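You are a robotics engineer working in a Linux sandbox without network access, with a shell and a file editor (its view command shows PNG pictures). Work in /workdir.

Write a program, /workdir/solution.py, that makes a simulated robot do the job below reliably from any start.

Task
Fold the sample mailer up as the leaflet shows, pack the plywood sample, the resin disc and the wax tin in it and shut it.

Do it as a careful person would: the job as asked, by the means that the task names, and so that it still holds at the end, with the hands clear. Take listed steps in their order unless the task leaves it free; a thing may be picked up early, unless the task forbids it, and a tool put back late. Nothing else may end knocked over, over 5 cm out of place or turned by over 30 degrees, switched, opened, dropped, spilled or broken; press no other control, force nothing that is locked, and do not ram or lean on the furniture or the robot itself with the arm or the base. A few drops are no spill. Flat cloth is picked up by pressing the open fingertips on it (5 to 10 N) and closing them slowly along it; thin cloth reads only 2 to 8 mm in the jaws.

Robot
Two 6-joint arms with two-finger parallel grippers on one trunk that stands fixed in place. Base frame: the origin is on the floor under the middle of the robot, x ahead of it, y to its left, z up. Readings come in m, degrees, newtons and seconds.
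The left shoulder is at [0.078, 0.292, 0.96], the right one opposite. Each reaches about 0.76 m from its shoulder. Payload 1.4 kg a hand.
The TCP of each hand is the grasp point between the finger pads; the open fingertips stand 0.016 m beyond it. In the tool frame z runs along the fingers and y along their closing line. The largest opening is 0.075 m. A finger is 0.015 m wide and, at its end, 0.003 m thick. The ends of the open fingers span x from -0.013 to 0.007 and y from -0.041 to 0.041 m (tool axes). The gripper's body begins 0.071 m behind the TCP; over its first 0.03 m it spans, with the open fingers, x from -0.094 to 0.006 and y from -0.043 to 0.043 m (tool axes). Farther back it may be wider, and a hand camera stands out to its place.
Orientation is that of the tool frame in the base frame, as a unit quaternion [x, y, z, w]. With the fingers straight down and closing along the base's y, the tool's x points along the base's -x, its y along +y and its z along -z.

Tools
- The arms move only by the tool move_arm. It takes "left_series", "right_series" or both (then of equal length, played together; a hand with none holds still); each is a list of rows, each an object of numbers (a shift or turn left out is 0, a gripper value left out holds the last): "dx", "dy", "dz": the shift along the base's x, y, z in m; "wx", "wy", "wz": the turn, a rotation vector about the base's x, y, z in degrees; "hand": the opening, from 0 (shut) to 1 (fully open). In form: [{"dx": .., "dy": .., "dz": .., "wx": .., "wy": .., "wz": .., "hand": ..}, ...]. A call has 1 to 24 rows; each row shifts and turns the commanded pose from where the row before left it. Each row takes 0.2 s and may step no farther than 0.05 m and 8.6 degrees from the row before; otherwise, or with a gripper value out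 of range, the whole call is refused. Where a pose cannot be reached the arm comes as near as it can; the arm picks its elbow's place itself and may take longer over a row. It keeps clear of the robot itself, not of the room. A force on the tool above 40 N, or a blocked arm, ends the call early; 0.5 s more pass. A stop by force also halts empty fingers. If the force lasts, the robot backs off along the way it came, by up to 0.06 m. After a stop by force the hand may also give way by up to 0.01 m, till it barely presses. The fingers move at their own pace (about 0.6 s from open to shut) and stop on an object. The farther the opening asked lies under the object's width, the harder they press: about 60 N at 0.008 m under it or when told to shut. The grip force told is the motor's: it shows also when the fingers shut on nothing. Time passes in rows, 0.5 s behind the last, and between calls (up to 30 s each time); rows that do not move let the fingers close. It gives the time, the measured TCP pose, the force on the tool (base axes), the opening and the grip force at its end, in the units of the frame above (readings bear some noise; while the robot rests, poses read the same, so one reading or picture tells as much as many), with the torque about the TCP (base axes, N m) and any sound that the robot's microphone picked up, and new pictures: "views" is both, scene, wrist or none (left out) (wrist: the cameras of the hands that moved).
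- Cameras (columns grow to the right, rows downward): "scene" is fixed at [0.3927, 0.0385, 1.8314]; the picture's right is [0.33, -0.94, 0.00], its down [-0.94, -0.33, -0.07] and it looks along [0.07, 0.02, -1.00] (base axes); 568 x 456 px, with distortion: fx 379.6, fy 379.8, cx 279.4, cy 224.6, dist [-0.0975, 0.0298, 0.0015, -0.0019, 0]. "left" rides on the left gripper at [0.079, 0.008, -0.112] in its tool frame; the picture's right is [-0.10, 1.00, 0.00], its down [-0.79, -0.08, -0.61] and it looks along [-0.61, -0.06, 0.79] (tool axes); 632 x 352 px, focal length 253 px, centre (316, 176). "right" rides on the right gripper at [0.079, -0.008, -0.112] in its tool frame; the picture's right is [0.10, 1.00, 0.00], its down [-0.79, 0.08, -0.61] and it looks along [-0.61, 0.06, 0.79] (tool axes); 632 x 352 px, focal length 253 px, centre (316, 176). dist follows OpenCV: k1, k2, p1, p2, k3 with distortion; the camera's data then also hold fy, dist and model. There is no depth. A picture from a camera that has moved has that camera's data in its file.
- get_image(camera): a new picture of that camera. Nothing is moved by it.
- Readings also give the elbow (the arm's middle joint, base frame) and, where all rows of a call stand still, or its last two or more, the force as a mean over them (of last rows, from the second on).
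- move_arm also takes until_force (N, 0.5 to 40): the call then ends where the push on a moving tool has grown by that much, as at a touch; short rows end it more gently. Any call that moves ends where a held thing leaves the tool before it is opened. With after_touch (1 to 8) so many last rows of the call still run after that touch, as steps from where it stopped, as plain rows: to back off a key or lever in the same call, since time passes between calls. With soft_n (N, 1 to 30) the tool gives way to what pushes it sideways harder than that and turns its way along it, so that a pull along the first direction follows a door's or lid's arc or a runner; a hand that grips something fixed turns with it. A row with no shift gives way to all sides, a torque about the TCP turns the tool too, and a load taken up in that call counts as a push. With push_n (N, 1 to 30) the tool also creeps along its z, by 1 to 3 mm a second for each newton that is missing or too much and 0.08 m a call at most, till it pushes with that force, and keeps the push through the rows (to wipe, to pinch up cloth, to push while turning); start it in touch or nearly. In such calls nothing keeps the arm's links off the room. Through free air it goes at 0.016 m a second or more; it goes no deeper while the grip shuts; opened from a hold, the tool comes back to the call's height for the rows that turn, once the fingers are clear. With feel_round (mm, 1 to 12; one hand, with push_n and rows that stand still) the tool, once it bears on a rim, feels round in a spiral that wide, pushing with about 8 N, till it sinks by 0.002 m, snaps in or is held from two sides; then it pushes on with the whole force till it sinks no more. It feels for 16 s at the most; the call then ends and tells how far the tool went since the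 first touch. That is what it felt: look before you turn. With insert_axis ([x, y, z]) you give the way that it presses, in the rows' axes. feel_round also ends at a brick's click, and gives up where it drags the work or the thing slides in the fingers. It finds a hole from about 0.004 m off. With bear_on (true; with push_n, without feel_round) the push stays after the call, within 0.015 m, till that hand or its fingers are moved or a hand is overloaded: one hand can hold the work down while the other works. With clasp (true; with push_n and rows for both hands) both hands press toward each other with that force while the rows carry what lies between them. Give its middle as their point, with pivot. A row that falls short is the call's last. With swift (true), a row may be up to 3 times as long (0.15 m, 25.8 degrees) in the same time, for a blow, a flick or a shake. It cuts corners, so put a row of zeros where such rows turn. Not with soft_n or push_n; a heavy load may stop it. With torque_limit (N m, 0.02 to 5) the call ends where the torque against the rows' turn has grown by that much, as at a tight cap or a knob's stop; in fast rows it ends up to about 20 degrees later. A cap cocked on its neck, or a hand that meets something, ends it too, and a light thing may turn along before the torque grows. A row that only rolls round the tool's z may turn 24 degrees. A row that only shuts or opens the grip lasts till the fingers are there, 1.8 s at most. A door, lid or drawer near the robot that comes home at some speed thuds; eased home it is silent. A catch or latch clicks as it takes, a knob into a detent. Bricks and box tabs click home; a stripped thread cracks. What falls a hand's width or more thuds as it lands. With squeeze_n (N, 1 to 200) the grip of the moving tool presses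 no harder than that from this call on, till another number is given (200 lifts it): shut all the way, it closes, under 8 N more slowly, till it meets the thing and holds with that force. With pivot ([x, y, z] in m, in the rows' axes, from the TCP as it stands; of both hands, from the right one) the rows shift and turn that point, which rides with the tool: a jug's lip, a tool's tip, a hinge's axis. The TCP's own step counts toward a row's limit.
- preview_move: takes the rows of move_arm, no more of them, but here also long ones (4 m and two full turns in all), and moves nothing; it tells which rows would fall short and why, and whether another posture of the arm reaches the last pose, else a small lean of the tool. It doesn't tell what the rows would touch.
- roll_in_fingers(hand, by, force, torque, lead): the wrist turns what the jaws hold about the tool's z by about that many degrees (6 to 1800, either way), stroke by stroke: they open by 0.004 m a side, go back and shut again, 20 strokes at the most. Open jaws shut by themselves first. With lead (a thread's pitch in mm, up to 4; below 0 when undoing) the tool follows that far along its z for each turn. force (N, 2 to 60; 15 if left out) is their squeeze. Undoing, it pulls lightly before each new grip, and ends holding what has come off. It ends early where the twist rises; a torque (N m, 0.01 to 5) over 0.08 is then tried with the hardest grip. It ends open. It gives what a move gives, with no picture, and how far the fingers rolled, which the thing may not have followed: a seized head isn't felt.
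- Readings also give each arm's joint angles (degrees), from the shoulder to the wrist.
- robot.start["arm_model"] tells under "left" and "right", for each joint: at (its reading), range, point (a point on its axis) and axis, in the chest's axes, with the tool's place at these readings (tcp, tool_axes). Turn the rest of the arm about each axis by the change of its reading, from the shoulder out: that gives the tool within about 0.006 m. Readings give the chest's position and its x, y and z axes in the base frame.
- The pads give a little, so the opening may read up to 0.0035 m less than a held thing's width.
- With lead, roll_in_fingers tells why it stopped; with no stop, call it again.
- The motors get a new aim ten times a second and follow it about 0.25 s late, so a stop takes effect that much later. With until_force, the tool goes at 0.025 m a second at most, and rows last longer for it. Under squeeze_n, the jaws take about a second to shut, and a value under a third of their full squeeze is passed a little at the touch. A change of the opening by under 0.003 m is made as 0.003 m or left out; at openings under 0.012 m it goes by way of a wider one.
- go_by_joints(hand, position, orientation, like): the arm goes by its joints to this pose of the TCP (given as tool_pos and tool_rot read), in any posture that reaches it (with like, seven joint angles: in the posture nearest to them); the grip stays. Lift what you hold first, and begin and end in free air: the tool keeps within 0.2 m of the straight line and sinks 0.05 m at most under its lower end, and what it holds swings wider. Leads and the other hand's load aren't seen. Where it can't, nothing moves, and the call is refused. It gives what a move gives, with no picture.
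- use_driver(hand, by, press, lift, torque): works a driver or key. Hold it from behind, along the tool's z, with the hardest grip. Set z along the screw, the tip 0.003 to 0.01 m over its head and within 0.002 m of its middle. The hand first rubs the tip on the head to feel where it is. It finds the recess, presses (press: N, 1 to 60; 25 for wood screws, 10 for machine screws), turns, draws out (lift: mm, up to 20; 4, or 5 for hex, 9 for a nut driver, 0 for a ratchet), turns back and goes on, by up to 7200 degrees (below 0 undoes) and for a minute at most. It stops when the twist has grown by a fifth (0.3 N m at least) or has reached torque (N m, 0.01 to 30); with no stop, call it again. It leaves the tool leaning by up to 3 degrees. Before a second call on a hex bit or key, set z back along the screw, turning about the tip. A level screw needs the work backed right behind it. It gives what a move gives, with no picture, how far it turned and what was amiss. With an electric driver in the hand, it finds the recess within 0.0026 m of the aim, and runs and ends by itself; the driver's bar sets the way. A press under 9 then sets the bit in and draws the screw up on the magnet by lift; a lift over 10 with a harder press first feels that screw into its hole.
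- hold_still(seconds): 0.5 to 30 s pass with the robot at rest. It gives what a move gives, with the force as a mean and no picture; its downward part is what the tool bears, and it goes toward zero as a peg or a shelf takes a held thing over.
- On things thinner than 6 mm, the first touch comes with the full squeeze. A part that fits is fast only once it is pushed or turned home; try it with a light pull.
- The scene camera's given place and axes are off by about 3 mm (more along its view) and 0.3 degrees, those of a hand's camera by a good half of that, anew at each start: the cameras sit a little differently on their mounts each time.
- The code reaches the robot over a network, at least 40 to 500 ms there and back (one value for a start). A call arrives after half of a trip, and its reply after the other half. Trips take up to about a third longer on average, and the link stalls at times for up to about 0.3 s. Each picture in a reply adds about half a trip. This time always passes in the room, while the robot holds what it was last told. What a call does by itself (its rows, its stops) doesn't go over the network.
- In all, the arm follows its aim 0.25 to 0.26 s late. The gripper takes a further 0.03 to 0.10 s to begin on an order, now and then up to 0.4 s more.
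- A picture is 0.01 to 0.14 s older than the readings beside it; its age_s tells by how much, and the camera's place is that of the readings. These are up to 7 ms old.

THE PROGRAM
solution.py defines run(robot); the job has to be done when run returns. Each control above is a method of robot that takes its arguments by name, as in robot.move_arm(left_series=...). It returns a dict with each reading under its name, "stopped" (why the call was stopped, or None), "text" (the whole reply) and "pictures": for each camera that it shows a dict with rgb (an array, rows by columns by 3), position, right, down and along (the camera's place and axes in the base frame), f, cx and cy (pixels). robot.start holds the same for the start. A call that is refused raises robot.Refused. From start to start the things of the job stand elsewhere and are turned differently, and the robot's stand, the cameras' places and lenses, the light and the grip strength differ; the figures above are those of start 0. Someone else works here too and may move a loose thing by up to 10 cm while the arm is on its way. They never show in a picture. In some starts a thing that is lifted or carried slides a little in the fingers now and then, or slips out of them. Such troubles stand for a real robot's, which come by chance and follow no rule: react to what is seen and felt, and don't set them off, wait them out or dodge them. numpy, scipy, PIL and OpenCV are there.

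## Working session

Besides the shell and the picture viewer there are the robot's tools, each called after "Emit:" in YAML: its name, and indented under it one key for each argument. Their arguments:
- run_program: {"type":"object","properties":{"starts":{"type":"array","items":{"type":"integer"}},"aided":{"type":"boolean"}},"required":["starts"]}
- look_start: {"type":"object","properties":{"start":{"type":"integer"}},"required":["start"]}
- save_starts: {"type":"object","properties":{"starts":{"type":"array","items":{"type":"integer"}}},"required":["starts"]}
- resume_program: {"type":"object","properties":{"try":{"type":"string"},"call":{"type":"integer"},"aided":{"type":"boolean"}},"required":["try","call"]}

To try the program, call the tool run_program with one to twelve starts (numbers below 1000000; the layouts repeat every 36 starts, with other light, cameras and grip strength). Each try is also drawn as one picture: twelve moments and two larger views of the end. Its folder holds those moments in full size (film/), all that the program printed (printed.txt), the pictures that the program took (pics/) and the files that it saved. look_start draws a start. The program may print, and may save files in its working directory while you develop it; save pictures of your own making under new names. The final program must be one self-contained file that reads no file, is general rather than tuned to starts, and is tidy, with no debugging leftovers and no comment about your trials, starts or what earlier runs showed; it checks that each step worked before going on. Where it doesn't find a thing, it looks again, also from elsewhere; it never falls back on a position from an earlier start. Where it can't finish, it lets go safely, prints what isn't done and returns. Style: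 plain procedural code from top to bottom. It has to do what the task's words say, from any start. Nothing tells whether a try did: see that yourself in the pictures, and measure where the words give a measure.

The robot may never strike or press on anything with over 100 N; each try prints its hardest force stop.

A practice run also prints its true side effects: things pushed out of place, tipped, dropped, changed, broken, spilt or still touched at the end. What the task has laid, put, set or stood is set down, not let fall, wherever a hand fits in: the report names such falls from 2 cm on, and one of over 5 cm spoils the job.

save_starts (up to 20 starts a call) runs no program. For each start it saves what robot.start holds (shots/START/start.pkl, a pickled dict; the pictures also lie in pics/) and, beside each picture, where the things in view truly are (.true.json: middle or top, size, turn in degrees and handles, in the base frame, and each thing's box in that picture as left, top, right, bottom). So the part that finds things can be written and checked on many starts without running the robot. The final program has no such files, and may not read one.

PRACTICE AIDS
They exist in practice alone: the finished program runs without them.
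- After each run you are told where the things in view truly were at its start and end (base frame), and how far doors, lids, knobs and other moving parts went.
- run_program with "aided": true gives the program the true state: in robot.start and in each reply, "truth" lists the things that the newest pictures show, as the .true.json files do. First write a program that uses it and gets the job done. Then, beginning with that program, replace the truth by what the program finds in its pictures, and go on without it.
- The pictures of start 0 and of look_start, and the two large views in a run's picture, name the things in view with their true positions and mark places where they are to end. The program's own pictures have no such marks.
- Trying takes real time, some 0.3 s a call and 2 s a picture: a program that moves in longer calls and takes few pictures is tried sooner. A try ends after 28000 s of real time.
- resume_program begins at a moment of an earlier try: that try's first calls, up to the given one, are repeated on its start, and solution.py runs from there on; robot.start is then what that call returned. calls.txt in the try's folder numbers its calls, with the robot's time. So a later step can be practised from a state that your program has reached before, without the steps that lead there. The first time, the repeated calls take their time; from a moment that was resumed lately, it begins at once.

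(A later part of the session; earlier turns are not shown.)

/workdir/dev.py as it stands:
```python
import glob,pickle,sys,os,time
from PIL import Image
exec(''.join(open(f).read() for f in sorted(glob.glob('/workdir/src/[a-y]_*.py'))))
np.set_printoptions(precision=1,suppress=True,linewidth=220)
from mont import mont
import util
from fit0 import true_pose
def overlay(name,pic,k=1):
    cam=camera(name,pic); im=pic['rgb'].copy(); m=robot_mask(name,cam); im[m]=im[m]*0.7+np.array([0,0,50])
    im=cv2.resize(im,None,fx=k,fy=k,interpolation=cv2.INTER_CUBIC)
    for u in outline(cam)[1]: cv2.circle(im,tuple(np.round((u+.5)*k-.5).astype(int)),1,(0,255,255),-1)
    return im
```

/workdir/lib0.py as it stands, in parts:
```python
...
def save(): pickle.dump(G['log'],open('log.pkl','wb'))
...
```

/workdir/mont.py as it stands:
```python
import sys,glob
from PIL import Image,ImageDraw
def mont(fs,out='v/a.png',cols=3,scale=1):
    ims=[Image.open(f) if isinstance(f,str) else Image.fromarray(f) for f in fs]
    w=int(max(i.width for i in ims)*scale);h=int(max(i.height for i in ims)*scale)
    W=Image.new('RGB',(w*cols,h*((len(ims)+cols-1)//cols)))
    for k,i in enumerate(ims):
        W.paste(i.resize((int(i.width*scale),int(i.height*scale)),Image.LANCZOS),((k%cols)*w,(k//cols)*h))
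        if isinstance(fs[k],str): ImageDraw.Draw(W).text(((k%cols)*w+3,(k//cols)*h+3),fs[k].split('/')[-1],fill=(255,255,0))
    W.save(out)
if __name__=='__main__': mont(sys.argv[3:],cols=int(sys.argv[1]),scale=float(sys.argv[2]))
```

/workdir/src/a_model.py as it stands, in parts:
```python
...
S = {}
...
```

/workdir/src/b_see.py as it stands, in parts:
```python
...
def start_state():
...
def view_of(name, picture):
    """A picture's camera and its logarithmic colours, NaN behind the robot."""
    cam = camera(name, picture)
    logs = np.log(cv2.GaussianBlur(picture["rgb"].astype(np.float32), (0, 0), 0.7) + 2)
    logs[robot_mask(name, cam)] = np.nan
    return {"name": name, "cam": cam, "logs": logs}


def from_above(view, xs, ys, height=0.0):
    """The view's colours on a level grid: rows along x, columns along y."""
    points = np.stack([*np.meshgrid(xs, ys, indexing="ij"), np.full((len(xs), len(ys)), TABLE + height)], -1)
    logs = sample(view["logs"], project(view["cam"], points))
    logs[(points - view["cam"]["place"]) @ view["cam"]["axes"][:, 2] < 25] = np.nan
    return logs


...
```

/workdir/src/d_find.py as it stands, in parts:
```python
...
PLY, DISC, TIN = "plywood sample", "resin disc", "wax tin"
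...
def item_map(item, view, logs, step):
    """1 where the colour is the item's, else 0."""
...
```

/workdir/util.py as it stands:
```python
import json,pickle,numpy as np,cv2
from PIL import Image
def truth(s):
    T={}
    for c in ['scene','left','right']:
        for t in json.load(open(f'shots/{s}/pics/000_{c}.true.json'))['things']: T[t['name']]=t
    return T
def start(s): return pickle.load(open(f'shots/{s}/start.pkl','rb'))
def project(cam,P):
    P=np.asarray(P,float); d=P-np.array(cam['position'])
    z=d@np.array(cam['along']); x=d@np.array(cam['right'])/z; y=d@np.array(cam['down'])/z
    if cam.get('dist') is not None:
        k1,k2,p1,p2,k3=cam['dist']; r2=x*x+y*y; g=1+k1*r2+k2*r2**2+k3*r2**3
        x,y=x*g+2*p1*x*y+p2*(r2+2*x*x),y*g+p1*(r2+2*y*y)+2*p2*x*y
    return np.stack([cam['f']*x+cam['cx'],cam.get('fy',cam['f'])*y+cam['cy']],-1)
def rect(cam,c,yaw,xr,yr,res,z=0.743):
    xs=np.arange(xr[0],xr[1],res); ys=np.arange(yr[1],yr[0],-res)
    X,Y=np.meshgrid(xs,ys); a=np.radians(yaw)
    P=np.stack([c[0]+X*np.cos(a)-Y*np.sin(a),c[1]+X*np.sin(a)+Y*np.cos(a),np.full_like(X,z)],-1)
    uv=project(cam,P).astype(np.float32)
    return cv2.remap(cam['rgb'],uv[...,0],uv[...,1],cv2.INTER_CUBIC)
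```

Emit:
run_program:
  starts: [0,16,35,20]
  aided: true

```text
start 0: the program ran to its end; ended at 142 s after 120 calls; force stops 0; side effects: none; picture: runs/059_start0/film.png
truly, at the start (base frame, m): sample mailer middle [0.485, 0.105, 0.741], turned -11.0 degrees; plywood sample middle [0.366, -0.074, 0.749], turned -64.0 degrees; sample mailer inside top [0.486, 0.109, 0.743], turned -11.0 degrees; resin disc middle [0.378, -0.205, 0.748], turned -20.0 degrees; wax tin middle [0.426, 0.418, 0.749], turned 174.0 degrees; sample mailer left front ear middle [0.358, 0.055, 0.741], turned to -0.0 degrees (shut 90.0, open 0.0); sample mailer left inner wall middle [0.298, 0.142, 0.741], turned to -0.0 degrees (shut 90.0, open 0.0); sample mailer left wall top middle [0.328, 0.136, 0.741], turned to -0.0 degrees (shut 90.0, open 0.0); sample mailer left outer wall middle [0.36, 0.13, 0.741], turned to -0.0 degrees (shut 90.0, open 0.0); sample mailer front wall middle [0.471, 0.031, 0.741], turned to 0.0 degrees (shut 90.0, open 0.0); sample mailer left back ear middle [0.387, 0.2, 0.741], turned to 0.0 degrees (shut 90.0, open 0.0); sample mailer left lid wing middle [0.408, 0.272, 0.741], turned to 0.0 degrees (shut 90.0, open 0.0); sample mailer back wall middle [0.5, 0.18, 0.741], turned to -0.0 degrees (shut 90.0, open 0.0); sample mailer lid middle [0.514, 0.252, 0.741], turned to -0.0 degrees (shut 90.0, open 0.0); sample mailer right front ear middle [0.584, 0.011, 0.741], turned to -0.0 degrees (shut 90.0, open 0.0); sample mailer tuck flap middle [0.527, 0.321, 0.741], turned to -0.0 degrees (shut 90.0, open 0.0)
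truly, at the end (base frame, m): sample mailer middle [0.391, -0.009, 0.742], turned -90.0 degrees; plywood sample middle [0.38, -0.409, 0.749], turned -89.0 degrees; sample mailer inside top [0.395, -0.009, 0.743], turned -90.0 degrees; resin disc middle [0.497, -0.408, 0.748], turned -51.0 degrees; wax tin middle [0.426, 0.418, 0.749], turned 174.0 degrees; sample mailer left inner wall middle [0.39, 0.182, 0.742], turned to -0.0 degrees (shut 90.0, open 0.0); sample mailer left wall top middle [0.39, 0.151, 0.742], turned to -0.0 degrees (shut 90.0, open 0.0); sample mailer left outer wall middle [0.39, 0.118, 0.742], turned to 0.0 degrees (shut 90.0, open 0.0); sample mailer left front ear middle [0.316, 0.105, 0.742], turned to 0.0 degrees (shut 90.0, open 0.0); sample mailer left back ear middle [0.464, 0.106, 0.742], turned to 0.1 degrees (shut 90.0, open 0.0); sample mailer left lid wing middle [0.54, 0.099, 0.742], turned to 0.0 degrees (shut 90.0, open 0.0); sample mailer front wall middle [0.316, -0.01, 0.742], turned to 0.1 degrees (shut 90.0, open 0.0); sample mailer back wall middle [0.467, -0.009, 0.742], turned to -0.0 degrees (shut 90.0, open 0.0); sample mailer lid middle [0.541, -0.008, 0.742], turned to 0.1 degrees (shut 90.0, open 0.0); sample mailer right inner wall middle [0.392, -0.201, 0.742], turned to 0.1 degrees (shut 90.0, open 0.0); sample mailer right wall top middle [0.392, -0.169, 0.742], turned to -0.0 degrees (shut 90.0, open 0.0)
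truly, parts that move: sample mailer left front ear turns from 90 (shut) to 0 (open) degrees: -0 at the start, -0 to -0 on the way, 0 at the end; sample mailer left inner wall turns from 90 (shut) to 0 (open) degrees: -0 at the start, -0 to -0 on the way, -0 at the end; sample mailer left wall top turns from 90 (shut) to 0 (open) degrees: -0 at the start, -0 to -0 on the way, -0 at the end; sample mailer left outer wall turns from 90 (shut) to 0 (open) degrees: -0 at the start, -0 to -0 on the way, 0 at the end; sample mailer front wall turns from 90 (shut) to 0 (open) degrees: 0 at the start, 0 to 0.1 on the way, 0.1 at the end; sample mailer left back ear turns from 90 (shut) to 0 (open) degrees: 0 at the start, 0 to 0.1 on the way, 0.1 at the end; sample mailer left lid wing turns from 90 (shut) to 0 (open) degrees: 0 at the start, -0.1 to 0.1 on the way, 0 at the end; sample mailer back wall turns from 90 (shut) to 0 (open) degrees: -0 at the start, -0.1 to -0 on the way, -0 at the end
 742.] -41 t0
#71 84s/128 planned [477.8   7.7 -41.1]  M[481.  14. 742.] -41 t0
   est  [483.4  11.4 -41.5] 
#80 97s/142 touch level -4.7 track [ 647.2 -158.1] [ 413.7 -112.8] R [235.  -19.4  -0.6] F[-7.1 -1.4  6.2] o0  M[481.  14. 742.] -41 t0
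#81 99s/144   miss [-6.5  1.2 -5.7] level -6.2 R [203.4 -43.9   1.2] F[7.3 2.1 0.4] o0  M[466.  26. 742.] -45 t0
#82 100s/146   miss [-3.   0.5 -7.1] level -7.7 R [171.7 -71.4   1.1] F[ 6.1  2.1 -0.2] o0  M[448.  43. 742.] -50 t0
#83 101s/148   miss [-3.3 -1.1 -8.3] level -9.2 R [139.4 -92.2   0.9] F[4.9 1.7 1.1] o0  M[436.  55. 742.] -54 t0
#84 102s/149   miss [-4.1 -0.2 -9.5] level -10.7 R [ 106.7 -110.9    0.7] F[5.8 0.9 0.2] o0  M[436.  55. 742.] -54 t0
#85 103s/150   miss [ -2.4  -0.1 -10.6] level -11.8 R [  69.9 -126.6    0.5] F[ 5.2 -0.1  2.5] o0  M[436.  55. 742.] -54 t0
#86 104s/152   miss [ -0.6   1.2 -12.1] level -13.2 R [  32.2 -139.2    0.8] F[4.7 0.7 1.4] o0  M[436.  55. 742.] -54 t0
   pic 88 scene 0.0
#94 109s/162 planned [397.3 110.3 -81.1]  M[436.  55. 742.] -54 t0
   est  [439.6  51.8 -53.5] 
#103 123s/174 touch level -7.1 track [602.8 -71.4] [ 434.8 -147.7] R [196.3  55.8  -2.5] F[-5.8 -2.3  6.5] o0  M[436.  55. 742.] -54 t0
#104 124s/177   miss [-6.7 -4.4 -7.3] level -8.3 R [196.3  10.7   0.5] F[5.1 3.7 2.1] o0  M[425.  52. 742.] -60 t0
#105 126s/180   miss [-3.5 -1.1 -7.6] level -9.7 R [190.8 -37.   -0.5] F[4.2 3.1 1.6] o0  M[407.  50. 742.] -69 t0
#106 127s/183   miss [-5.3 -1.2 -8.3] level -11.0 R [179.1 -77.2  -1. ] F[3.8 1.  1.5] o0  M[392.  49. 742.] -77 t0
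#107 128s/186   miss [-0.   0.4 -9.6] level -12.5 R [ 158.3 -121.8   -1. ] F[4.4 0.6 1. ] o0  M[374.  51. 742.] -86 t0
#110 130s/190 planned [382.5  46.2 -88.2]  M[372.  51. 742.] -87 t0
   est  [376.   47.9 -87.2] 
#114 137s/197 touch level 2.8 track [354.4 282.1] [380.6 210.4] L [235.  -11.    4.6] F[-2.1 -0.1  6.3] o0  M[372.  51. 742.] -87 t0
#115 138s/200   miss [ 0.9 -3.9 -3.3] level 1.7 L [196.8   0.5   6.2] F[-3.1  2.7  2.8] o0  M[382.  21. 741.] -88 t0
#116 140s/202   miss [ 0.8 -1.9 -4.3] level 0.5 L [164.2  11.7   6.2] F[-2.7  3.2  1.9] o0  M[391.  -9. 742.] -90 t0
#119 141s/206 planned [395.9 -12.3 -88.7]  M[391.  -9. 742.] -90 t0
   est  [395.1 -12.4 -89.5] 
#120 141s/208 placed  M[391.  -9. 742.] -90 t0
   est  [395.1 -12.4 -89.5] 
   true ply [ 380. -409.  749.] y-89 t0 res [ 497. -408.  748.] y-51 t0 wax [426. 418. 749.] y174 t0 | est ply [ 378. -410.   90.] res [ 498. -410.   90.] wax [429. 412.   0.]
   checkpoint 120

start 16: the program ran to its end; ended at 170 s after 137 calls; force stops 0; side effects: none; picture: runs/059_start16/film.png
truly, at the start (base frame, m): sample mailer middle [0.34, 0.067, 0.741], turned 134.0 degrees; plywood sample middle [0.381, -0.15, 0.749], turned 10.0 degrees; sample mailer inside top [0.338, 0.064, 0.743], turned 134.0 degrees; resin disc middle [0.481, -0.192, 0.748], turned 172.0 degrees; wax tin middle [0.302, 0.326, 0.749], turned -68.0 degrees; sample mailer right front ear middle [0.314, 0.201, 0.741], turned to -0.0 degrees (shut 90.0, open 0.0); sample mailer right outer wall middle [0.252, 0.158, 0.741], turned to -0.0 degrees (shut 90.0, open 0.0); sample mailer right wall top middle [0.229, 0.182, 0.741], turned to -0.0 degrees (shut 90.0, open 0.0); sample mailer front wall middle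 [0.395, 0.119, 0.741], turned to 0.0 degrees (shut 90.0, open 0.0); sample mailer right inner wall middle [0.208, 0.204, 0.741], turned to 0.0 degrees (shut 90.0, open 0.0); sample mailer lid middle [0.233, -0.037, 0.741], turned to -0.0 degrees (shut 90.0, open 0.0); sample mailer left lid wing middle [0.308, -0.114, 0.741], turned to 0.0 degrees (shut 90.0, open 0.0); sample mailer tuck flap middle [0.182, -0.086, 0.741], turned to -0.0 degrees (shut 90.0, open 0.0); sample mailer back wall middle [0.286, 0.014, 0.741], turned to -0.0 degrees (shut 90.0, open 0.0); sample mailer left back ear middle [0.367, -0.067, 0.741], turned to 0.0 degrees (shut 90.0, open 0.0); sample mailer right back ear middle [0.207, 0.098, 0.741], turned to 0.0 degrees (shut 90.0, open 0.0)
truly, at the end (base frame, m): sample mailer middle [0.329, 0.008, 0.742], turned -90.0 degrees; plywood sample middle [0.328, -0.405, 0.749], turned -90.0 degrees; sample mailer inside top [0.333, 0.008, 0.743], turned -90.0 degrees; resin disc middle [0.441, -0.406, 0.748], turned 141.0 degrees; wax tin middle [0.305, 0.404, 0.749], turned -51.0 degrees; sample mailer right wall top middle [0.329, -0.152, 0.742], turned to -0.1 degrees (shut 90.0, open 0.0); sample mailer right inner wall middle [0.329, -0.183, 0.742], turned to 0.1 degrees (shut 90.0, open 0.0); sample mailer right outer wall middle [0.329, -0.119, 0.742], turned to 0.0 degrees (shut 90.0, open 0.0); sample mailer right front ear middle [0.255, -0.107, 0.742], turned to 0.1 degrees (shut 90.0, open 0.0); sample mailer right back ear middle [0.403, -0.107, 0.742], turned to 0.1 degrees (shut 90.0, open 0.0); sample mailer front wall middle [0.253, 0.008, 0.742], turned to 0.0 degrees (shut 90.0, open 0.0); sample mailer right lid wing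 middle [0.478, -0.099, 0.742], turned to 0.1 degrees (shut 90.0, open 0.0); sample mailer back wall middle [0.404, 0.008, 0.742], turned to -0.0 degrees (shut 90.0, open 0.0); sample mailer lid middle [0.478, 0.008, 0.741], turned to 0.0 degrees (shut 90.0, open 0.0); sample mailer left inner wall middle [0.328, 0.2, 0.742], turned to 0.0 degrees (shut 90.0, open 0.0); sample mailer left front ear middle [0.255, 0.123, 0.742], turned to 0.2 degrees (shut 90.0, open 0.0)
truly, parts that move: sample mailer right front ear turns from 90 (shut) to 0 (open) degrees: -0 at the start, -0 to 0.1 on the way, 0.1 at the end; sample mailer right outer wall turns from 90 (shut) to 0 (open) degrees: -0 at the start, -0 to -0 on the way, 0 at the end; sample mailer right wall top turns from 90 (shut) to 0 (open) degrees: -0 at the start, -0.1 to -0 on the way, -0.1 at the end; sample mailer front wall turns from 90 (shut) to 0 (open) degrees: 0 at the start, -0.1 to 0 on the way, 0 at the end; sample mailer right inner wall turns from 90 (shut) to 0 (open) degrees: 0 at the start, 0 to 0.1 on the way, 0.1 at the end; sample mailer lid turns from 90 (shut) to 0 (open) degrees: -0 at the start, -0 to 0.1 on the way, 0 at the end; sample mailer left lid wing turns from 90 (shut) to 0 (open) degrees: 0 at the start, 0 to 0 on the way, 0 at the end; sample mailer tuck flap turns from 90 (shut) to 0 (open) degrees: -0 at the start, -0 to -0 on the way, 0 at the end
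   miss [-0.3 -1.3 -6.6] level -3.7 L [-59.   80.1   3.7] F[-2.3  5.1  4.8] o0  M[344.  -2. 742.] -160 t0
#100 126s/186   miss [-0.3 -0.4 -7.2] level -4.6 L [-54.9 119.1   3.8] F[-2.4  5.5  3.4] o0  M[356. -36. 742.] -157 t0
#103 128s/190 planned [ 346.5  -33.6 -152.5]  M[356. -37. 742.] -157 t0
   est  [ 350.3  -34.8 -156.8] 
#108 136s/199 touch level -0.2 track [545.6 -14.7] [392.5 164.6] L [187.   57.3   2.7] F[-3.8  2.6  5.1] o0  M[356. -37. 742.] -157 t0
#109 138s/201   miss [-4.2  4.8 -4.1] level -1.7 L [189.8  14.4   4.1] F[ 4.1 -4.2  1. ] o0  M[346. -27. 742.] -151 t0
#110 139s/203   miss [-2.6  2.  -5. ] level -3.2 L [185.1 -26.8   3.5] F[ 4.  -4.2  0.2] o0  M[333. -17. 742.] -143 t0
#111 140s/205   miss [-2.   1.4 -6.3] level -4.7 L [175.4 -64.7   3.4] F[ 5.5 -4.  -0.3] o0  M[320. -11. 742.] -136 t0
#112 141s/207   miss [-1.9  1.6 -7.5] level -6.1 L [ 161.1 -100.     3.1] F[ 1.9 -2.4  1.1] o0  M[307.  -6. 742.] -129 t0
#113 142s/209   miss [-5.2  1.3 -9. ] level -7.4 L [ 145.5 -132.2    3.3] F[ 3.5 -2.7  2.1] o0  M[295.   1. 742.] -123 t0
#114 144s/211   miss [-2.4  0.3 -9.9] level -8.9 L [ 120.  -164.7    3. ] F[ 4.7 -2.6 -0.8] o0  M[279.   3. 742.] -115 t0
#117 145s/216 planned [ 283.1    6.  -110.6]  M[276.   3. 742.] -114 t0
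   est  [ 270.9    4.1 -113.8] 
#123 155s/225 touch level 0.5 track [ 328.  -169.8] [ 428.7 -134.3] R [135.7 123.1   2.4] F[1.5 1.4 6.1] o0  M[276.   3. 742.] -114 t0
#124 156s/227   miss [ 8.4  2.8 -3. ] level -0.6 R [114.9 149.3   3.6] F[-5.1 -2.2  2.8] o0  M[287.   4. 742.] -109 t0
#125 157s/229   miss [ 2.2  1.7 -3.6] level -1.5 R [ 89.9 177.9   3.2] F[-6.2 -3.4  3.4] o0  M[303.   5. 742.] -102 t0
#126 159s/231   miss [-0.7 -0.  -4.4] level -2.3 R [ 63.  200.5   3. ] F[-7.1 -3.1  3.8] o0  M[316.   8. 742.] -95 t0
#129 160s/235 planned [306.9   1.3 -93.8]  M[317.   8. 742.] -95 t0
   est  [310.8   9.6 -94.4] 
#132 166s/239 touch level 3.4 track [ 238.7 -160. ] [ 275.2 -165.3] R [174.9 -58.8   4.5] F[-0.3 -1.   5.2] o0  M[317.   8. 742.] -95 t0
#133 167s/241   miss [ 4.1  0.9 -2. ] level 2.4 R [178.4 -26.4   5.5] F[-3.3 -0.9  2.8] o0  M[328.   8. 742.] -90 t0
#136 168s/245 planned [321.2   9.  -89.6]  M[329.   8. 742.] -90 t0
   est  [322.    9.2 -89.8] 
#137 168s/246 placed  M[329.   8. 742.] -90 t0
   est  [322.    9.2 -89.8] 
   true ply [ 328. -405.  749.] y-90 t0 res [ 441. -406.  748.] y141 t0 wax [305. 404. 749.] y-51 t0 | est ply [ 320. -410.   90.] res [ 440. -410.   90.] wax [300. 410.  90.]
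   checkpoint 137

start 35: the program crashed; ended at 16 s after 19 calls; force stops 0; side effects: none; picture: runs/059_start35/film.png
truly, at the start (base frame, m): sample mailer middle [0.571, 0.182, 0.741], turned 110.0 degrees; plywood sample middle [0.702, -0.19, 0.749], turned -7.0 degrees; sample mailer inside top [0.567, 0.181, 0.743], turned 110.0 degrees; resin disc middle [0.579, -0.193, 0.748], turned -15.0 degrees; wax tin middle [0.532, 0.46, 0.749], turned 81.0 degrees; sample mailer right lid wing middle [0.394, 0.234, 0.741], turned to 0.0 degrees (shut 90.0, open 0.0); sample mailer tuck flap middle [0.364, 0.108, 0.741], turned to -0.0 degrees (shut 90.0, open 0.0); sample mailer lid middle [0.43, 0.132, 0.741], turned to -0.0 degrees (shut 90.0, open 0.0); sample mailer right back ear middle [0.463, 0.266, 0.741], turned to 0.0 degrees (shut 90.0, open 0.0); sample mailer back wall middle [0.5, 0.157, 0.741], turned to -0.0 degrees (shut 90.0, open 0.0); sample mailer right outer wall middle [0.528, 0.302, 0.741], turned to -0.0 degrees (shut 90.0, open 0.0); sample mailer right wall top middle [0.517, 0.333, 0.741], turned to -0.0 degrees (shut 90.0, open 0.0); sample mailer left lid wing middle [0.467, 0.031, 0.741], turned to 0.0 degrees (shut 90.0, open 0.0); sample mailer right inner wall middle [0.507, 0.363, 0.741], turned to -0.0 degrees (shut 90.0, open 0.0); sample mailer left back ear middle [0.54, 0.049, 0.741], turned to 0.0 degrees (shut 90.0, open 0.0); sample mailer right front ear middle [0.602, 0.316, 0.741], turned to -0.0 degrees (shut 90.0, open 0.0)
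truly, at the end (base frame, m): sample mailer middle [0.571, 0.182, 0.741], turned 110.0 degrees; plywood sample middle [0.702, -0.19, 0.749], turned -7.0 degrees; sample mailer inside top [0.567, 0.181, 0.743], turned 110.0 degrees; resin disc middle [0.579, -0.193, 0.748], turned -15.0 degrees; wax tin middle [0.532, 0.46, 0.749], turned 81.0 degrees; sample mailer right lid wing middle [0.394, 0.234, 0.741], turned to 0.0 degrees (shut 90.0, open 0.0); sample mailer right back ear middle [0.463, 0.266, 0.741], turned to 0.0 degrees (shut 90.0, open 0.0); sample mailer right inner wall middle [0.507, 0.363, 0.741], turned to -0.0 degrees (shut 90.0, open 0.0); sample mailer right wall top middle [0.517, 0.333, 0.741], turned to -0.0 degrees (shut 90.0, open 0.0); sample mailer right outer wall middle [0.528, 0.302, 0.741], turned to -0.0 degrees (shut 90.0, open 0.0); sample mailer tuck flap middle [0.364, 0.108, 0.741], turned to -0.0 degrees (shut 90.0, open 0.0); sample mailer lid middle [0.43, 0.132, 0.741], turned to -0.0 degrees (shut 90.0, open 0.0); sample mailer back wall middle [0.5, 0.157, 0.741], turned to -0.0 degrees (shut 90.0, open 0.0); sample mailer right front ear middle [0.602, 0.316, 0.741], turned to -0.0 degrees (shut 90.0, open 0.0); sample mailer front wall middle [0.642, 0.208, 0.741], turned to 0.0 degrees (shut 90.0, open 0.0)
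truly, parts that move: sample mailer right lid wing turns from 90 (shut) to 0 (open) degrees: 0 at the start, 0 to 0 on the way, 0 at the end; sample mailer tuck flap turns from 90 (shut) to 0 (open) degrees: -0 at the start, -0 to -0 on the way, -0 at the end; sample mailer lid turns from 90 (shut) to 0 (open) degrees: -0 at the start, -0 to -0 on the way, -0 at the end; sample mailer right back ear turns from 90 (shut) to 0 (open) degrees: 0 at the start, 0 to 0 on the way, 0 at the end; sample mailer back wall turns from 90 (shut) to 0 (open) degrees: -0 at the start, -0 to -0 on the way, -0 at the end; sample mailer right outer wall turns from 90 (shut) to 0 (open) degrees: -0 at the start, -0 to -0 on the way, -0 at the end; sample mailer right wall top turns from 90 (shut) to 0 (open) degrees: -0 at the start, -0 to -0 on the way, -0 at the end; sample mailer left lid wing turns from 90 (shut) to 0 (open) degrees: 0 at the start, 0 to 0 on the way, 0 at the end
edge 358.0
#19 15s/29 surveyed  M[571. 182. 741.] 110 t0
   est  [576. 180. 110.] 
   true ply [ 702. -190.  749.] y-7 t0 res [ 579. -193.  748.] y-15 t0 wax [532. 460. 749.] y81 t0 | est ply [ 708. -191.   -6.] res [ 585. -194.    0.] wax [534. 454.   0.]
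[ 0.2  0.  -0.4 -0.7 -1.2  0.7  0.6 -0.3  0.2 -2.4 -0.1  1.3 -0.  -0.  -0.   1.4  2.  -0.8 -0.1 -0.  -0.1 -0.8  1.4 -3.1]
   checkpoint 19
Traceback (most recent call last):
  File "solution.py", line 1440, in run
    try: experiment(robot)
         ~~~~~~~~~~^^^^^^^
  File "solution.py", line 1467, in experiment
    park(item); snap('scene'); things()
    ~~~~^^^^^^
  File "solution.py", line 938, in park
    draw_near(item)
    ~~~~~~~~~^^^^^^
  File "solution.py", line 885, in draw_near
    raise Trouble(f"the {item} lies out of reach")
<run_path>.Trouble: the plywood sample lies out of reach

start 20: the program crashed; ended at 43 s after 39 calls; force stops 0; side effects: none; picture: runs/059_start20/film.png
truly, at the start (base frame, m): sample mailer middle [0.457, 0.09, 0.741], turned -173.0 degrees; plywood sample middle [0.303, -0.169, 0.749], turned -94.0 degrees; sample mailer inside top [0.458, 0.086, 0.743], turned -173.0 degrees; resin disc middle [0.253, -0.094, 0.748], turned 69.0 degrees; wax tin middle [0.316, 0.389, 0.749], turned 103.0 degrees; sample mailer right back ear middle [0.353, 0.002, 0.741], turned to 0.0 degrees (shut 90.0, open 0.0); sample mailer right inner wall middle [0.268, 0.066, 0.741], turned to -0.0 degrees (shut 90.0, open 0.0); sample mailer right wall top middle [0.299, 0.07, 0.741], turned to -0.0 degrees (shut 90.0, open 0.0); sample mailer right lid wing middle [0.369, -0.071, 0.741], turned to 0.0 degrees (shut 90.0, open 0.0); sample mailer right outer wall middle [0.331, 0.074, 0.741], turned to -0.0 degrees (shut 90.0, open 0.0); sample mailer right front ear middle [0.334, 0.149, 0.741], turned to -0.0 degrees (shut 90.0, open 0.0); sample mailer back wall middle [0.467, 0.015, 0.741], turned to -0.0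 degrees (shut 90.0, open 0.0); sample mailer lid middle [0.476, -0.058, 0.741], turned to -0.0 degrees (shut 90.0, open 0.0); sample mailer front wall middle [0.448, 0.165, 0.741], turned to 0.0 degrees (shut 90.0, open 0.0); sample mailer tuck flap middle [0.485, -0.128, 0.741], turned to -0.0 degrees (shut 90.0, open 0.0); sample mailer left lid wing middle [0.583, -0.044, 0.741], turned to 0.0 degrees (shut 90.0, open 0.0)
truly, at the end (base frame, m): sample mailer middle [0.457, 0.09, 0.741], turned -173.0 degrees; plywood sample middle [0.303, -0.169, 0.749], turned -94.0 degrees; sample mailer inside top [0.458, 0.086, 0.743], turned -173.0 degrees; resin disc middle [0.253, -0.094, 0.748], turned 69.0 degrees; wax tin middle [0.316, 0.389, 0.749], turned 103.0 degrees; sample mailer right front ear middle [0.334, 0.149, 0.741], turned to -0.0 degrees (shut 90.0, open 0.0); sample mailer front wall middle [0.448, 0.165, 0.741], turned to 0.0 degrees (shut 90.0, open 0.0); sample mailer right outer wall middle [0.331, 0.074, 0.741], turned to -0.0 degrees (shut 90.0, open 0.0); sample mailer right wall top middle [0.299, 0.07, 0.741], turned to -0.0 degrees (shut 90.0, open 0.0); sample mailer tuck flap middle [0.485, -0.128, 0.741], turned to -0.0 degrees (shut 90.0, open 0.0); sample mailer right inner wall middle [0.268, 0.066, 0.741], turned to -0.0 degrees (shut 90.0, open 0.0); sample mailer right lid wing middle [0.369, -0.071, 0.741], turned to 0.0 degrees (shut 90.0, open 0.0); sample mailer left front ear middle [0.562, 0.178, 0.741], turned to -0.0 degrees (shut 90.0, open 0.0); sample mailer lid middle [0.476, -0.058, 0.741], turned to -0.0 degrees (shut 90.0, open 0.0); sample mailer right back ear middle [0.353, 0.002, 0.741], turned to 0.0 degrees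 (shut 90.0, open 0.0)
truly, parts that move: sample mailer right back ear turns from 90 (shut) to 0 (open) degrees: 0 at the start, 0 to 0 on the way, 0 at the end; sample mailer right inner wall turns from 90 (shut) to 0 (open) degrees: -0 at the start, -0 to -0 on the way, -0 at the end; sample mailer right wall top turns from 90 (shut) to 0 (open) degrees: -0 at the start, -0 to -0 on the way, -0 at the end; sample mailer right lid wing turns from 90 (shut) to 0 (open) degrees: 0 at the start, 0 to 0 on the way, 0 at the end; sample mailer right outer wall turns from 90 (shut) to 0 (open) degrees: -0 at the start, -0 to -0 on the way, -0 at the end; sample mailer right front ear turns from 90 (shut) to 0 (open) degrees: -0 at the start, -0 to -0 on the way, -0 at the end; sample mailer back wall turns from 90 (shut) to 0 (open) degrees: -0 at the start, -0 to -0 on the way, -0 at the end; sample mailer lid turns from 90 (shut) to 0 (open) degrees: -0 at the start, -0 to -0 on the way, -0 at the end
edge 210.0
#19 14s/27 surveyed  M[457.  90. 741.] -173 t0
   est  [ 458.3   92.2 -172.7] 
   true ply [ 303. -169.  749.] y-94 t0 res [253. -94. 748.] y69 t0 wax [316. 389. 749.] y103 t0 | est ply [ 306. -170.  -90.] res [255. -92.   0.] wax [318. 388.   0.]
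[ 1.  -0.5  0.2 -1.7  1.9  0.1 -0.   0.4 -0.3 -0.8 -0.4  2.4 -0.   0.   0.1 -2.6 -0.8  0.3  0.  -0.   0.  -0.5  0.2 -0.7]
   checkpoint 19
#21 19s/32 see plywood sample 0.68 [ 410.5 -134.5  -84. ] was [ 306. -170.  -90.] grasp (np.float64(0.0), 30)  M[457.  90. 741.] -173 t0
#23 21s/35 see plywood sample 0.64 [362.  -79.5   0. ] was [ 410.5 -134.5  -84. ] grasp (np.float64(6.0), 30)  M[457.  90. 741.] -173 t0
#25 25s/40 see plywood sample 0.36 [318.  49.  15.] was [362.  -79.5   0. ] grasp (np.float64(90.0), 30)  M[457.  90. 741.] -173 t0
#31 33s/51 see plywood sample 0.68 [ 410.5 -134.5  -84. ] was [ 306. -170.  -90.] grasp (np.float64(0.0), 30)  M[457.  90. 741.] -173 t0
#33 35s/55 see plywood sample 0.62 [360.5 -79.5   0. ] was [ 410.5 -134.5  -84. ] grasp (np.float64(6.0), 30)  M[457.  90. 741.] -173 t0
#35 39s/59 see plywood sample 0.36 [313.5  38.5   3. ] was [360.5 -79.5   0. ] grasp (np.float64(90.0), 30)  M[457.  90. 741.] -173 t0
Traceback (most recent call last):
  File "solution.py", line 1440, in run
    try: experiment(robot)
         ~~~~~~~~~~^^^^^^^
  File "solution.py", line 1467, in experiment
    park(item); snap('scene'); things()
    ~~~~^^^^^^
  File "solution.py", line 936, in park
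    lean = pick(item, (PACKING_LEAN[item], 15, 0, 30, 40))
  File "solution.py", line 922, in pick
    raise Trouble(f"the {item} cannot be picked up")
<run_path>.Trouble: the plywood sample cannot be picked up
```

```bash
cd /workdir; cut -c1-170 runs/059_start0/printed.txt | head -50; cut -c1-170 runs/059_start16/printed.txt | head -62
```

```text
edge 308.0
#19 16s/30 surveyed  M[485. 105. 741.] -11 t0
   est  [487.2 102.9 -11.2] 
   true ply [366. -74. 749.] y-64 t0 res [ 378. -205.  748.] y-20 t0 wax [426. 418. 749.] y174 t0 | est ply [369. -83. -66.] res [ 378. -206.    0.] wax [429. 412.   0.]
[-0.3 -0.2 -0.  -1.  -0.1  5.   0.3  0.3  0.4 -1.5  0.1 -3.2 -0.1 -0.  -0.  -0.7 -1.4  2.5 -0.   0.  -0.  -1.1 -0.4 -0.1]
   checkpoint 19
#21 21s/36 see plywood sample 0.76 [362.5 -76.  -66. ] was [369. -83. -66.] grasp (np.float64(24.0), 30)  M[485. 105. 741.] -11 t0
#24 27s/41 lifted plywood sample R [ -88.6 -201.3   35. ] F[ 0.8  0.4 -3.5] o45  M[485. 105. 741.] -11 t0
#32 37s/57 parked plywood sample (np.float64(378.0), -410, 90) R [  -7.6 -524.6   60.9] F[-0.1 -0.2 -3.4] o65  M[485. 105. 741.] -11 t0
   true ply [ 380. -409.  749.] y-89 t0 res [ 378. -205.  748.] y-20 t0 wax [426. 418. 749.] y174 t0 | est ply [ 378. -410.   90.] res [ 378. -206.    0.] wax [429. 412. 
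#35 41s/63 see resin disc 0.66 [ 379.  -206.5    0. ] was [ 378. -206.    0.] grasp (np.float64(76.4675467930027), 0)  M[485. 105. 741.] -11 t0
#38 46s/69 lifted resin disc R [ -45.9 -325.2   35.5] F[ 0.1  0.  -2.4] o43  M[485. 105. 741.] -11 t0
#46 56s/84 parked resin disc (np.float64(498.0), -410, 90) R [ 110.2 -500.2   56.6] F[-0.7 -0.1 -1.8] o64  M[485. 105. 741.] -11 t0
   true ply [ 380. -409.  749.] y-89 t0 res [ 497. -408.  748.] y-51 t0 wax [426. 418. 749.] y174 t0 | est ply [ 378. -410.   90.] res [ 498. -410.   90.] wax [429. 412. 
   checkpoint 47
#54 66s/95 touch level -2.0 track [567.9 354. ] [568.4 212.2] L [-29.5 263.4   3.8] F[-6.5 -0.4  5.5] o0  M[485. 105. 741.] -11 t0
#55 67s/97   miss [-0.8 -6.  -6.3] level -2.7 L [-42.2 214.7   4.5] F[-7.1  2.8  4. ] o0  M[474.  70. 741.] -14 t0
#56 68s/101   miss [ 0.2 -1.9 -7.2] level -3.3 L [-51.3 168.2   4.7] F[-7.8  4.8  4.6] o0  M[459.  30. 741.] -18 t0
#57 70s/104   miss [-1.3 -1.9 -7.8] level -4.1 L [-59.4 125.6   4.7] F[-6.9  5.3  3.9] o0  M[444.  -5. 742.] -21 t0
#60 71s/108 planned [444.7  -7.1 -22.5]  M[443.  -6. 742.] -21 t0
   est  [446.9  -9.6 -21. ] 
#65 79s/117 touch level 0.3 track [367.4 144.6] [467.9 180.2] L [128.9 116.3   3.1] F[-2.   0.4  5.4] o0  M[443.  -6. 742.] -21 t0
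#66 80s/119   miss [ 6.1 -0.3 -2.9] level -1.0 L [105.2 144.6   3.3] F[-4.   0.4  2. ] o0  M[453.   1. 742.] -27 t0
#67 81s/121   miss [ 5.2  0.  -4.2] level -1.7 L [ 80.3 165.    3.4] F[-7.1  0.   3.9] o0  M[465.   8. 742.] -34 t0
#68 83s/124   miss [-1.5  0.  -5.1] level -2.9 L [ 47.6 185.    3.5] F[-9.4  0.3  2.3] o0  M[480.  14. 742.] -41 t0
#71 84s/128 planned [477.8   7.7 -41.1]  M[481.  14. 742.] -41 t0
   est  [483.4  11.4 -41.5] 
#80 97s/142 touch level -4.7 track [ 647.2 -158.1] [ 413.7 -112.8] R [235.  -19.4  -0.6] F[-7.1 -1.4  6.2] o0  M[481.  14. 742.] -41 t0
#81 99s/144   miss [-6.5  1.2 -5.7] level -6.2 R [203.4 -43.9   1.2] F[7.3 2.1 0.4] o0  M[466.  26. 742.] -45 t0
#82 100s/146   miss [-3.   0.5 -7.1] level -7.7 R [171.7 -71.4   1.1] F[ 6.1  2.1 -0.2] o0  M[448.  43. 742.] -50 t0
#83 101s/148   miss [-3.3 -1.1 -8.3] level -9.2 R [139.4 -92.2   0.9] F[4.9 1.7 1.1] o0  M[436.  55. 742.] -54 t0
#84 102s/149   miss [-4.1 -0.2 -9.5] level -10.7 R [ 106.7 -110.9    0.7] F[5.8 0.9 0.2] o0  M[436.  55. 742.] -54 t0
#85 103s/150   miss [ -2.4  -0.1 -10.6] level -11.8 R [  69.9 -126.6    0.5] F[ 5.2 -0.1  2.5] o0  M[436.  55. 742.] -54 t0
#86 104s/152   miss [ -0.6   1.2 -12.1] level -13.2 R [  32.2 -139.2    0.8] F[4.7 0.7 1.4] o0  M[436.  55. 742.] -54 t0
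   pic 88 scene 0.0
#94 109s/162 planned [397.3 110.3 -81.1]  M[436.  55. 742.] -54 t0
   est  [439.6  51.8 -53.5] 
#103 123s/174 touch level -7.1 track [602.8 -71.4] [ 434.8 -147.7] R [196.3  55.8  -2.5] F[-5.8 -2.3  6.5] o0  M[436.  55. 742.] -54 t0
#104 124s/177   miss [-6.7 -4.4 -7.3] level -8.3 R [196.3  10.7   0.5] F[5.1 3.7 2.1] o0  M[425.  52. 742.] -60 t0
#105 126s/180   miss [-3.5 -1.1 -7.6] level -9.7 R [190.8 -37.   -0.5] F[4.2 3.1 1.6] o0  M[407.  50. 742.] -69 t0
#106 127s/183   miss [-5.3 -1.2 -8.3] level -11.0 R [179.1 -77.2  -1. ] F[3.8 1.  1.5] o0  M[392.  49. 742.] -77 t0
#107 128s/186   miss [-0.   0.4 -9.6] level -12.5 R [ 158.3 -121.8   -1. ] F[4.4 0.6 1. ] o0  M[374.  51. 742.] -86 t0
#110 130s/190 planned [382.5  46.2 -88.2]  M[372.  51. 742.] -87 t0
   est  [376.   47.9 -87.2] 
#114 137s/197 touch level 2.8 track [354.4 282.1] [380.6 210.4] L [235.  -11.    4.6] F[-2.1 -0.1  6.3] o0  M[372.  51. 742.] -87 t0
#115 138s/200   miss [ 0.9 -3.9 -3.3] level 1.7 L [196.8   0.5   6.2] F[-3.1  2.7  2.8] o0  M[382.  21. 741.] -88 t0
#116 140s/202   miss [ 0.8 -1.9 -4.3] level 0.5 L [164.2  11.7   6.2] F[-2.7  3.2  1.9] o0  M[391.  -9. 742.] -90 t0
#119 141s/206 planned [395.9 -12.3 -88.7]  M[391.  -9. 742.] -90 t0
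   est  [395.1 -12.4 -89.5] 
#120 141s/208 placed  M[391.  -9. 742.] -90 t0
edge 180.0
#19 16s/30 surveyed  M[340.  67. 741.] 134 t0
   est  [338.1  65.1 134.4] 
   true ply [ 381. -150.  749.] y10 t0 res [ 481. -192.  748.] y172 t0 wax [302. 326. 749.] y-68 t0 | est ply [ 378. -149.   12.] res [ 477. -191.    0.] wax [303. 334.  
[-0.2  0.2  0.3  0.3 -0.9 -4.9  0.3  0.2 -0.1  0.5  1.8 -0.1  0.  -0.  -0.   0.1 -1.   0.6  0.  -0.  -0.  -0.6 -1.6 -2.7]
   checkpoint 19
#21 21s/35 see plywood sample 0.69 [ 382.  -155.5    9. ] was [ 378. -149.   12.] grasp (np.float64(102.0), 30)  M[340.  67. 741.] 134 t0
#24 27s/41 lifted plywood sample R [-187.4  123.5   34.4] F[ 0.6 -0.8 -2.4] o44  M[340.  67. 741.] 134 t0
#30 37s/56 parked plywood sample (np.int64(320), -410, 90) R [-325.8  344.5   63.6] F[ 1.5 -1.7 -1.7] o65  M[340.  67. 741.] 134 t0
   true ply [ 328. -405.  749.] y-90 t0 res [ 481. -192.  748.] y172 t0 wax [302. 326. 749.] y-68 t0 | est ply [ 320. -410.   90.] res [ 477. -191.    0.] wax [303. 334. 
#33 40s/61 see resin disc 0.61 [ 481.  -194.5    0. ] was [ 477. -191.    0.] grasp (np.float64(74.64883678754043), 0)  M[340.  67. 741.] 134 t0
#36 46s/68 lifted resin disc R [-285.3   79.5   34.5] F[ 0.1 -0.1 -2.3] o42  M[340.  67. 741.] 134 t0
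#44 56s/83 parked resin disc (np.int64(440), -410, 90) R [-409.5  260.1   58.4] F[ 2.1 -1.1 -2.4] o64  M[340.  67. 741.] 134 t0
   true ply [ 328. -405.  749.] y-90 t0 res [ 441. -406.  748.] y141 t0 wax [302. 326. 749.] y-68 t0 | est ply [ 320. -410.   90.] res [ 440. -410.   90.] wax [303. 334. 
#47 59s/87 see wax tin 0.84 [299.5 330.5   0. ] was [303. 334.   0.] grasp (np.float64(-52.03501470895509), 0)  M[340.  67. 741.] 134 t0
#50 64s/94 lifted wax tin L [-217.5 -158.    34.4] F[ 0.2  0.1 -2. ] o47  M[340.  67. 741.] 134 t0
#58 73s/106 parked wax tin (np.int64(300), 410, 90) L [-274.  -213.5   59.2] F[ 0.3  0.7 -2.9] o68  M[340.  67. 741.] 134 t0
   true ply [ 328. -405.  749.] y-90 t0 res [ 441. -406.  748.] y141 t0 wax [305. 404. 749.] y-51 t0 | est ply [ 320. -410.   90.] res [ 440. -410.   90.] wax [300. 410. 
   checkpoint 59
#63 80s/115 touch level 2.6 track [521.5 -84.2] [489.1  97.3] R [-234.6  -27.     4.6] F[-1.9  0.3  5.7] o0  M[340.  67. 741.] 134 t0
#64 82s/119   miss [-0.1  0.6 -3. ] level 1.3 R [-193.9  -59.     5.6] F[-2.8 -3.2  1.7] o0  M[326.  79. 742.] 138 t0
#65 83s/120   miss [-0.3  6.5 -3.6] level 0.4 R [-164.9  -83.4    5. ] F[-3.6 -5.2  3.5] o0  M[326.  79. 742.] 138 t0
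#66 84s/121   miss [-1.2  3.  -4.8] level -0.5 R [-126.1 -110.4    5.5] F[-2.9 -5.8  3.5] o0  M[326.  79. 742.] 138 t0
#67 86s/123   miss [-1.9  2.3 -5.6] level -1.0 R [ -86.3 -130.1    5.5] F[ -3.7 -10.6   5.1] o0  M[326.  79. 742.] 138 t0
   pic 69 scene 0.0
#75 92s/135 planned [267.  130.5 164.7]  M[326.  79. 742.] 138 t0
   est  [323.9  76.9 138.4] 
#80 102s/145 touch level 1.1 track [425.3 -91.3] [501.5 131.1] L [188.1  58.6   5.7] F[ 3.3 -0.4  5.9] o0  M[326.  79. 742.] 138 t0
#81 104s/147   miss [ 2.6  3.8 -4.5] level -0.3 L [184.6  13.    5.8] F[0.2 0.1 1.3] o0  M[329.  93. 742.] 145 t0
#82 105s/150   miss [ 1.5  2.9 -5.8] level -1.6 L [176.9 -25.6   5.7] F[ 5.1 -4.   1.8] o0  M[330. 108. 742.] 152 t0
#83 106s/151   miss [-0.6  1.4 -5.4] level -3.0 L [164.4 -64.1   4.1] F[-1.8 -1.7  1.3] o0  M[331. 124. 742.] 160 t0
#84 107s/154   miss [-0.7  4.  -6.2] level -4.4 L [148.6 -96.1   3.5] F[ 4.2 -5.6  1.4] o0  M[329. 139. 742.] 166 t0
#85 108s/156   miss [-1.6  0.7 -6.9] level -5.3 L [ 124.9 -130.4    2.9] F[-0.5 -2.3  3.6] o0  M[323. 155. 742.] 175 t0
#86 109s/158   miss [-1.2  0.  -6.7] level -5.7 L [  98.1 -158.8    1.8] F[-4.8  0.5  5.4] o0  M[315. 169. 742.] -178 t0
#89 111s/164 planned [ 311.4  162.  -175.3]  M[314. 169. 742.] -177 t0
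   est  [ 311.8  167.3 -177.1] 
#94 119s/172 touch level 1.2 track [267.6 285.2] [262.7  44.6] L [ -39.3 -119.3    2.9] F[-1.  -1.7  6.3] o0  M[314. 169. 742.] -177 t0
#95 121s/174   miss [ 2.2 -3.5 -2.2] level 0.2 L [-49.9 -74.7   3.5] F[-1.1  1.8  3.1] o0  M[316. 135. 742.] -174 t0
#96 122s/176   miss [ 0.7 -0.3 -3.5] level -1.0 L [-55.5 -33.7   3.8] F[-1.8  2.2  1.9] o0  M[321.  98. 742.] -170 t0
#97 123s/178   miss [ 0.4 -2.  -4.2] level -2.3 L [-59.4   2.8   3.4] F[-0.8  2.3  2.1] o0  M[326.  66. 742.] -167 t0
#98 124s/181   miss [ 1.6 -2.4 -5.4] level -3.1 L [-62.1  40.4   3.4] F[-1.9  4.9  3.5] o0  M[333.  33. 742.] -164 t0
#99 125s/184   miss [-0.3 -1.3 -6.6] level -3.7 L [-59.   80.1   3.7] F[-2.3  5.1  4.8] o0  M[344.  -2. 742.] -160 t0
#100 126s/186   miss [-0.3 -0.4 -7.2] level -4.6 L [-54.9 119.1   3.8] F[-2.4  5.5  3.4] o0  M[356. -36. 742.] -157 t0
#103 128s/190 planned [ 346.5  -33.6 -152.5]  M[356. -37. 742.] -157 t0
   est  [ 350.3  -34.8 -156.8] 
#108 136s/199 touch level -0.2 track [545.6 -14.7] [392.5 164.6] L [187.   57.3   2.7] F[-3.8  2.6  5.1] o0  M[356. -37. 742.] -157 t0
#109 138s/201   miss [-4.2  4.8 -4.1] level -1.7 L [189.8  14.4   4.1] F[ 4.1 -4.2  1. ] o0  M[346. -27. 742.] -151 t0
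#110 139s/203   miss [-2.6  2.  -5. ] level -3.2 L [185.1 -26.8   3.5] F[ 4.  -4.2  0.2] o0  M[333. -17. 742.] -143 t0
#111 140s/205   miss [-2.   1.4 -6.3] level -4.7 L [175.4 -64.7   3.4] F[ 5.5 -4.  -0.3] o0  M[320. -11. 742.] -136 t0
#112 141s/207   miss [-1.9  1.6 -7.5] level -6.1 L [ 161.1 -100.     3.1] F[ 1.9 -2.4  1.1] o0  M[307.  -6. 742.] -129 t0
#113 142s/209   miss [-5.2  1.3 -9. ] level -7.4 L [ 145.5 -132.2    3.3] F[ 3.5 -2.7  2.1] o0  M[295.   1. 742.] -123 t0
#114 144s/211   miss [-2.4  0.3 -9.9] level -8.9 L [ 120.  -164.7    3. ] F[ 4.7 -2.6 -0.8] o0  M[279.   3. 742.] -115 t0
#117 145s/216 planned [ 283.1    6.  -110.6]  M[276.   3. 742.] -114 t0
   est  [ 270.9    4.1 -113.8] 
#123 155s/225 touch level 0.5 track [ 328.  -169.8] [ 428.7 -134.3] R [135.7 123.1   2.4] F[1.5 1.4 6.1] o0  M[276.   3. 742.] -114 t0
#124 156s/227   miss [ 8.4  2.8 -3. ] level -0.6 R [114.9 149.3   3.6] F[-5.1 -2.2  2.8] o0  M[287.   4. 742.] -109 t0
#125 157s/229   miss [ 2.2  1.7 -3.6] level -1.5 R [ 89.9 177.9   3.2] F[-6.2 -3.4  3.4] o0  M[303.   5. 742.] -102 t0
#126 159s/231   miss [-0.7 -0.  -4.4] level -2.3 R [ 63.  200.5   3. ] F[-7.1 -3.1  3.8] o0  M[316.   8. 742.] -95 t0
#129 160s/235 planned [306.9   1.3 -93.8]  M[317.   8. 742.] -95 t0
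   est  [310.8   9.6 -94.4] 
#132 166s/239 touch level 3.4 track [ 238.7 -160. ] [ 275.2 -165.3] R [174.9 -58.8   4.5] F[-0.3 -1.   5.2] o0  M[317.   8. 742.] -95 t0
#133 167s/241   miss [ 4.1  0.9 -2. ] level 2.4 R [178.4 -26.4   5.5] F[-3.3 -0.9  2.8] o0  M[328.   8. 742.] -90 t0
```

View /workdir/runs/059_start16/film.png

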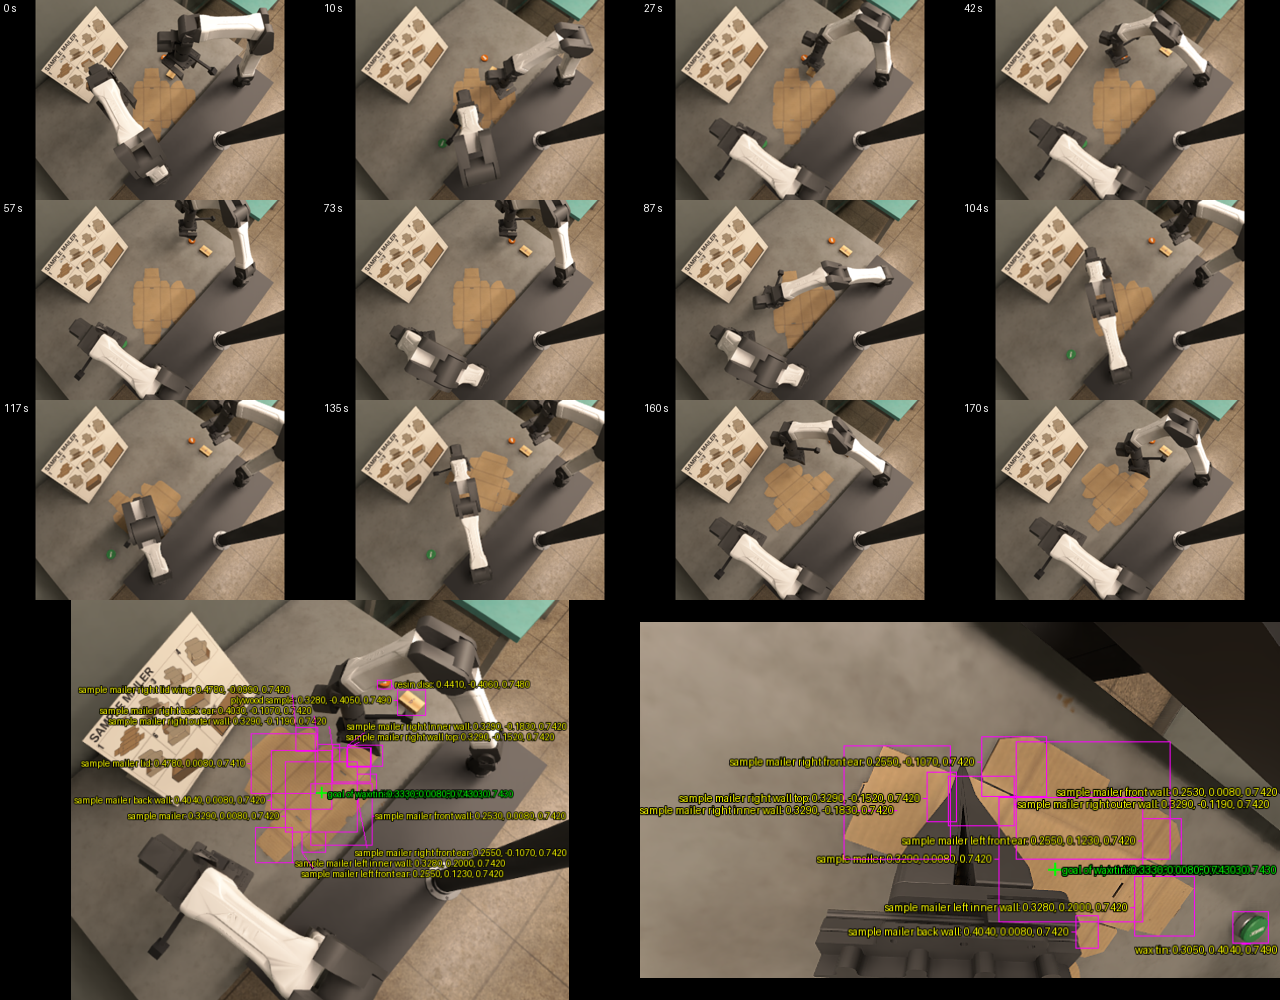

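```bash
cd /workdir && cat > t6.py <<'E'
exec(open('dev.py').read())
import warnings; warnings.simplefilter('ignore')
def load(run,n):
    L=pickle.load(open(f'runs/{run}/log.pkl','rb')); e=[e for e in L if e['n']==n][0]
    S.clear(); start_state(); S.update(reply=e['reply'],x=e['x'].copy(),grey=dict(e.get('grey') or e['before'][2])); return e
if __name__=='__main__':
    ims=[]
    for run,n in (('059_start20',21),('059_start0',21),('059_start16',21)):
        e=load(run,n); v=view_of(e['name'],e['picture']); T={t['name']:t for t in e['reply']['truth']}; c=np.array(T[PLY]['centre'])*1000
        xs,ys=(np.arange(m-170,m+170,1) for m in c[:2]); logs=from_above(v,xs,ys,18); m=np.nan_to_num(item_map(PLY,v,logs,1))
        ims.append(np.hstack([cv2.resize(e['picture']['rgb'],(610,340)),np.nan_to_num(np.exp(logs)).clip(0,255).astype(np.uint8)[::-1,::-1],np.dstack([np.uint8(m*255)[::-1,::-1]]*3)]))
    Image.fromarray(np.vstack(ims)).save('v/a.png')
E
python3 t6.py
```

```text
(no output)
```

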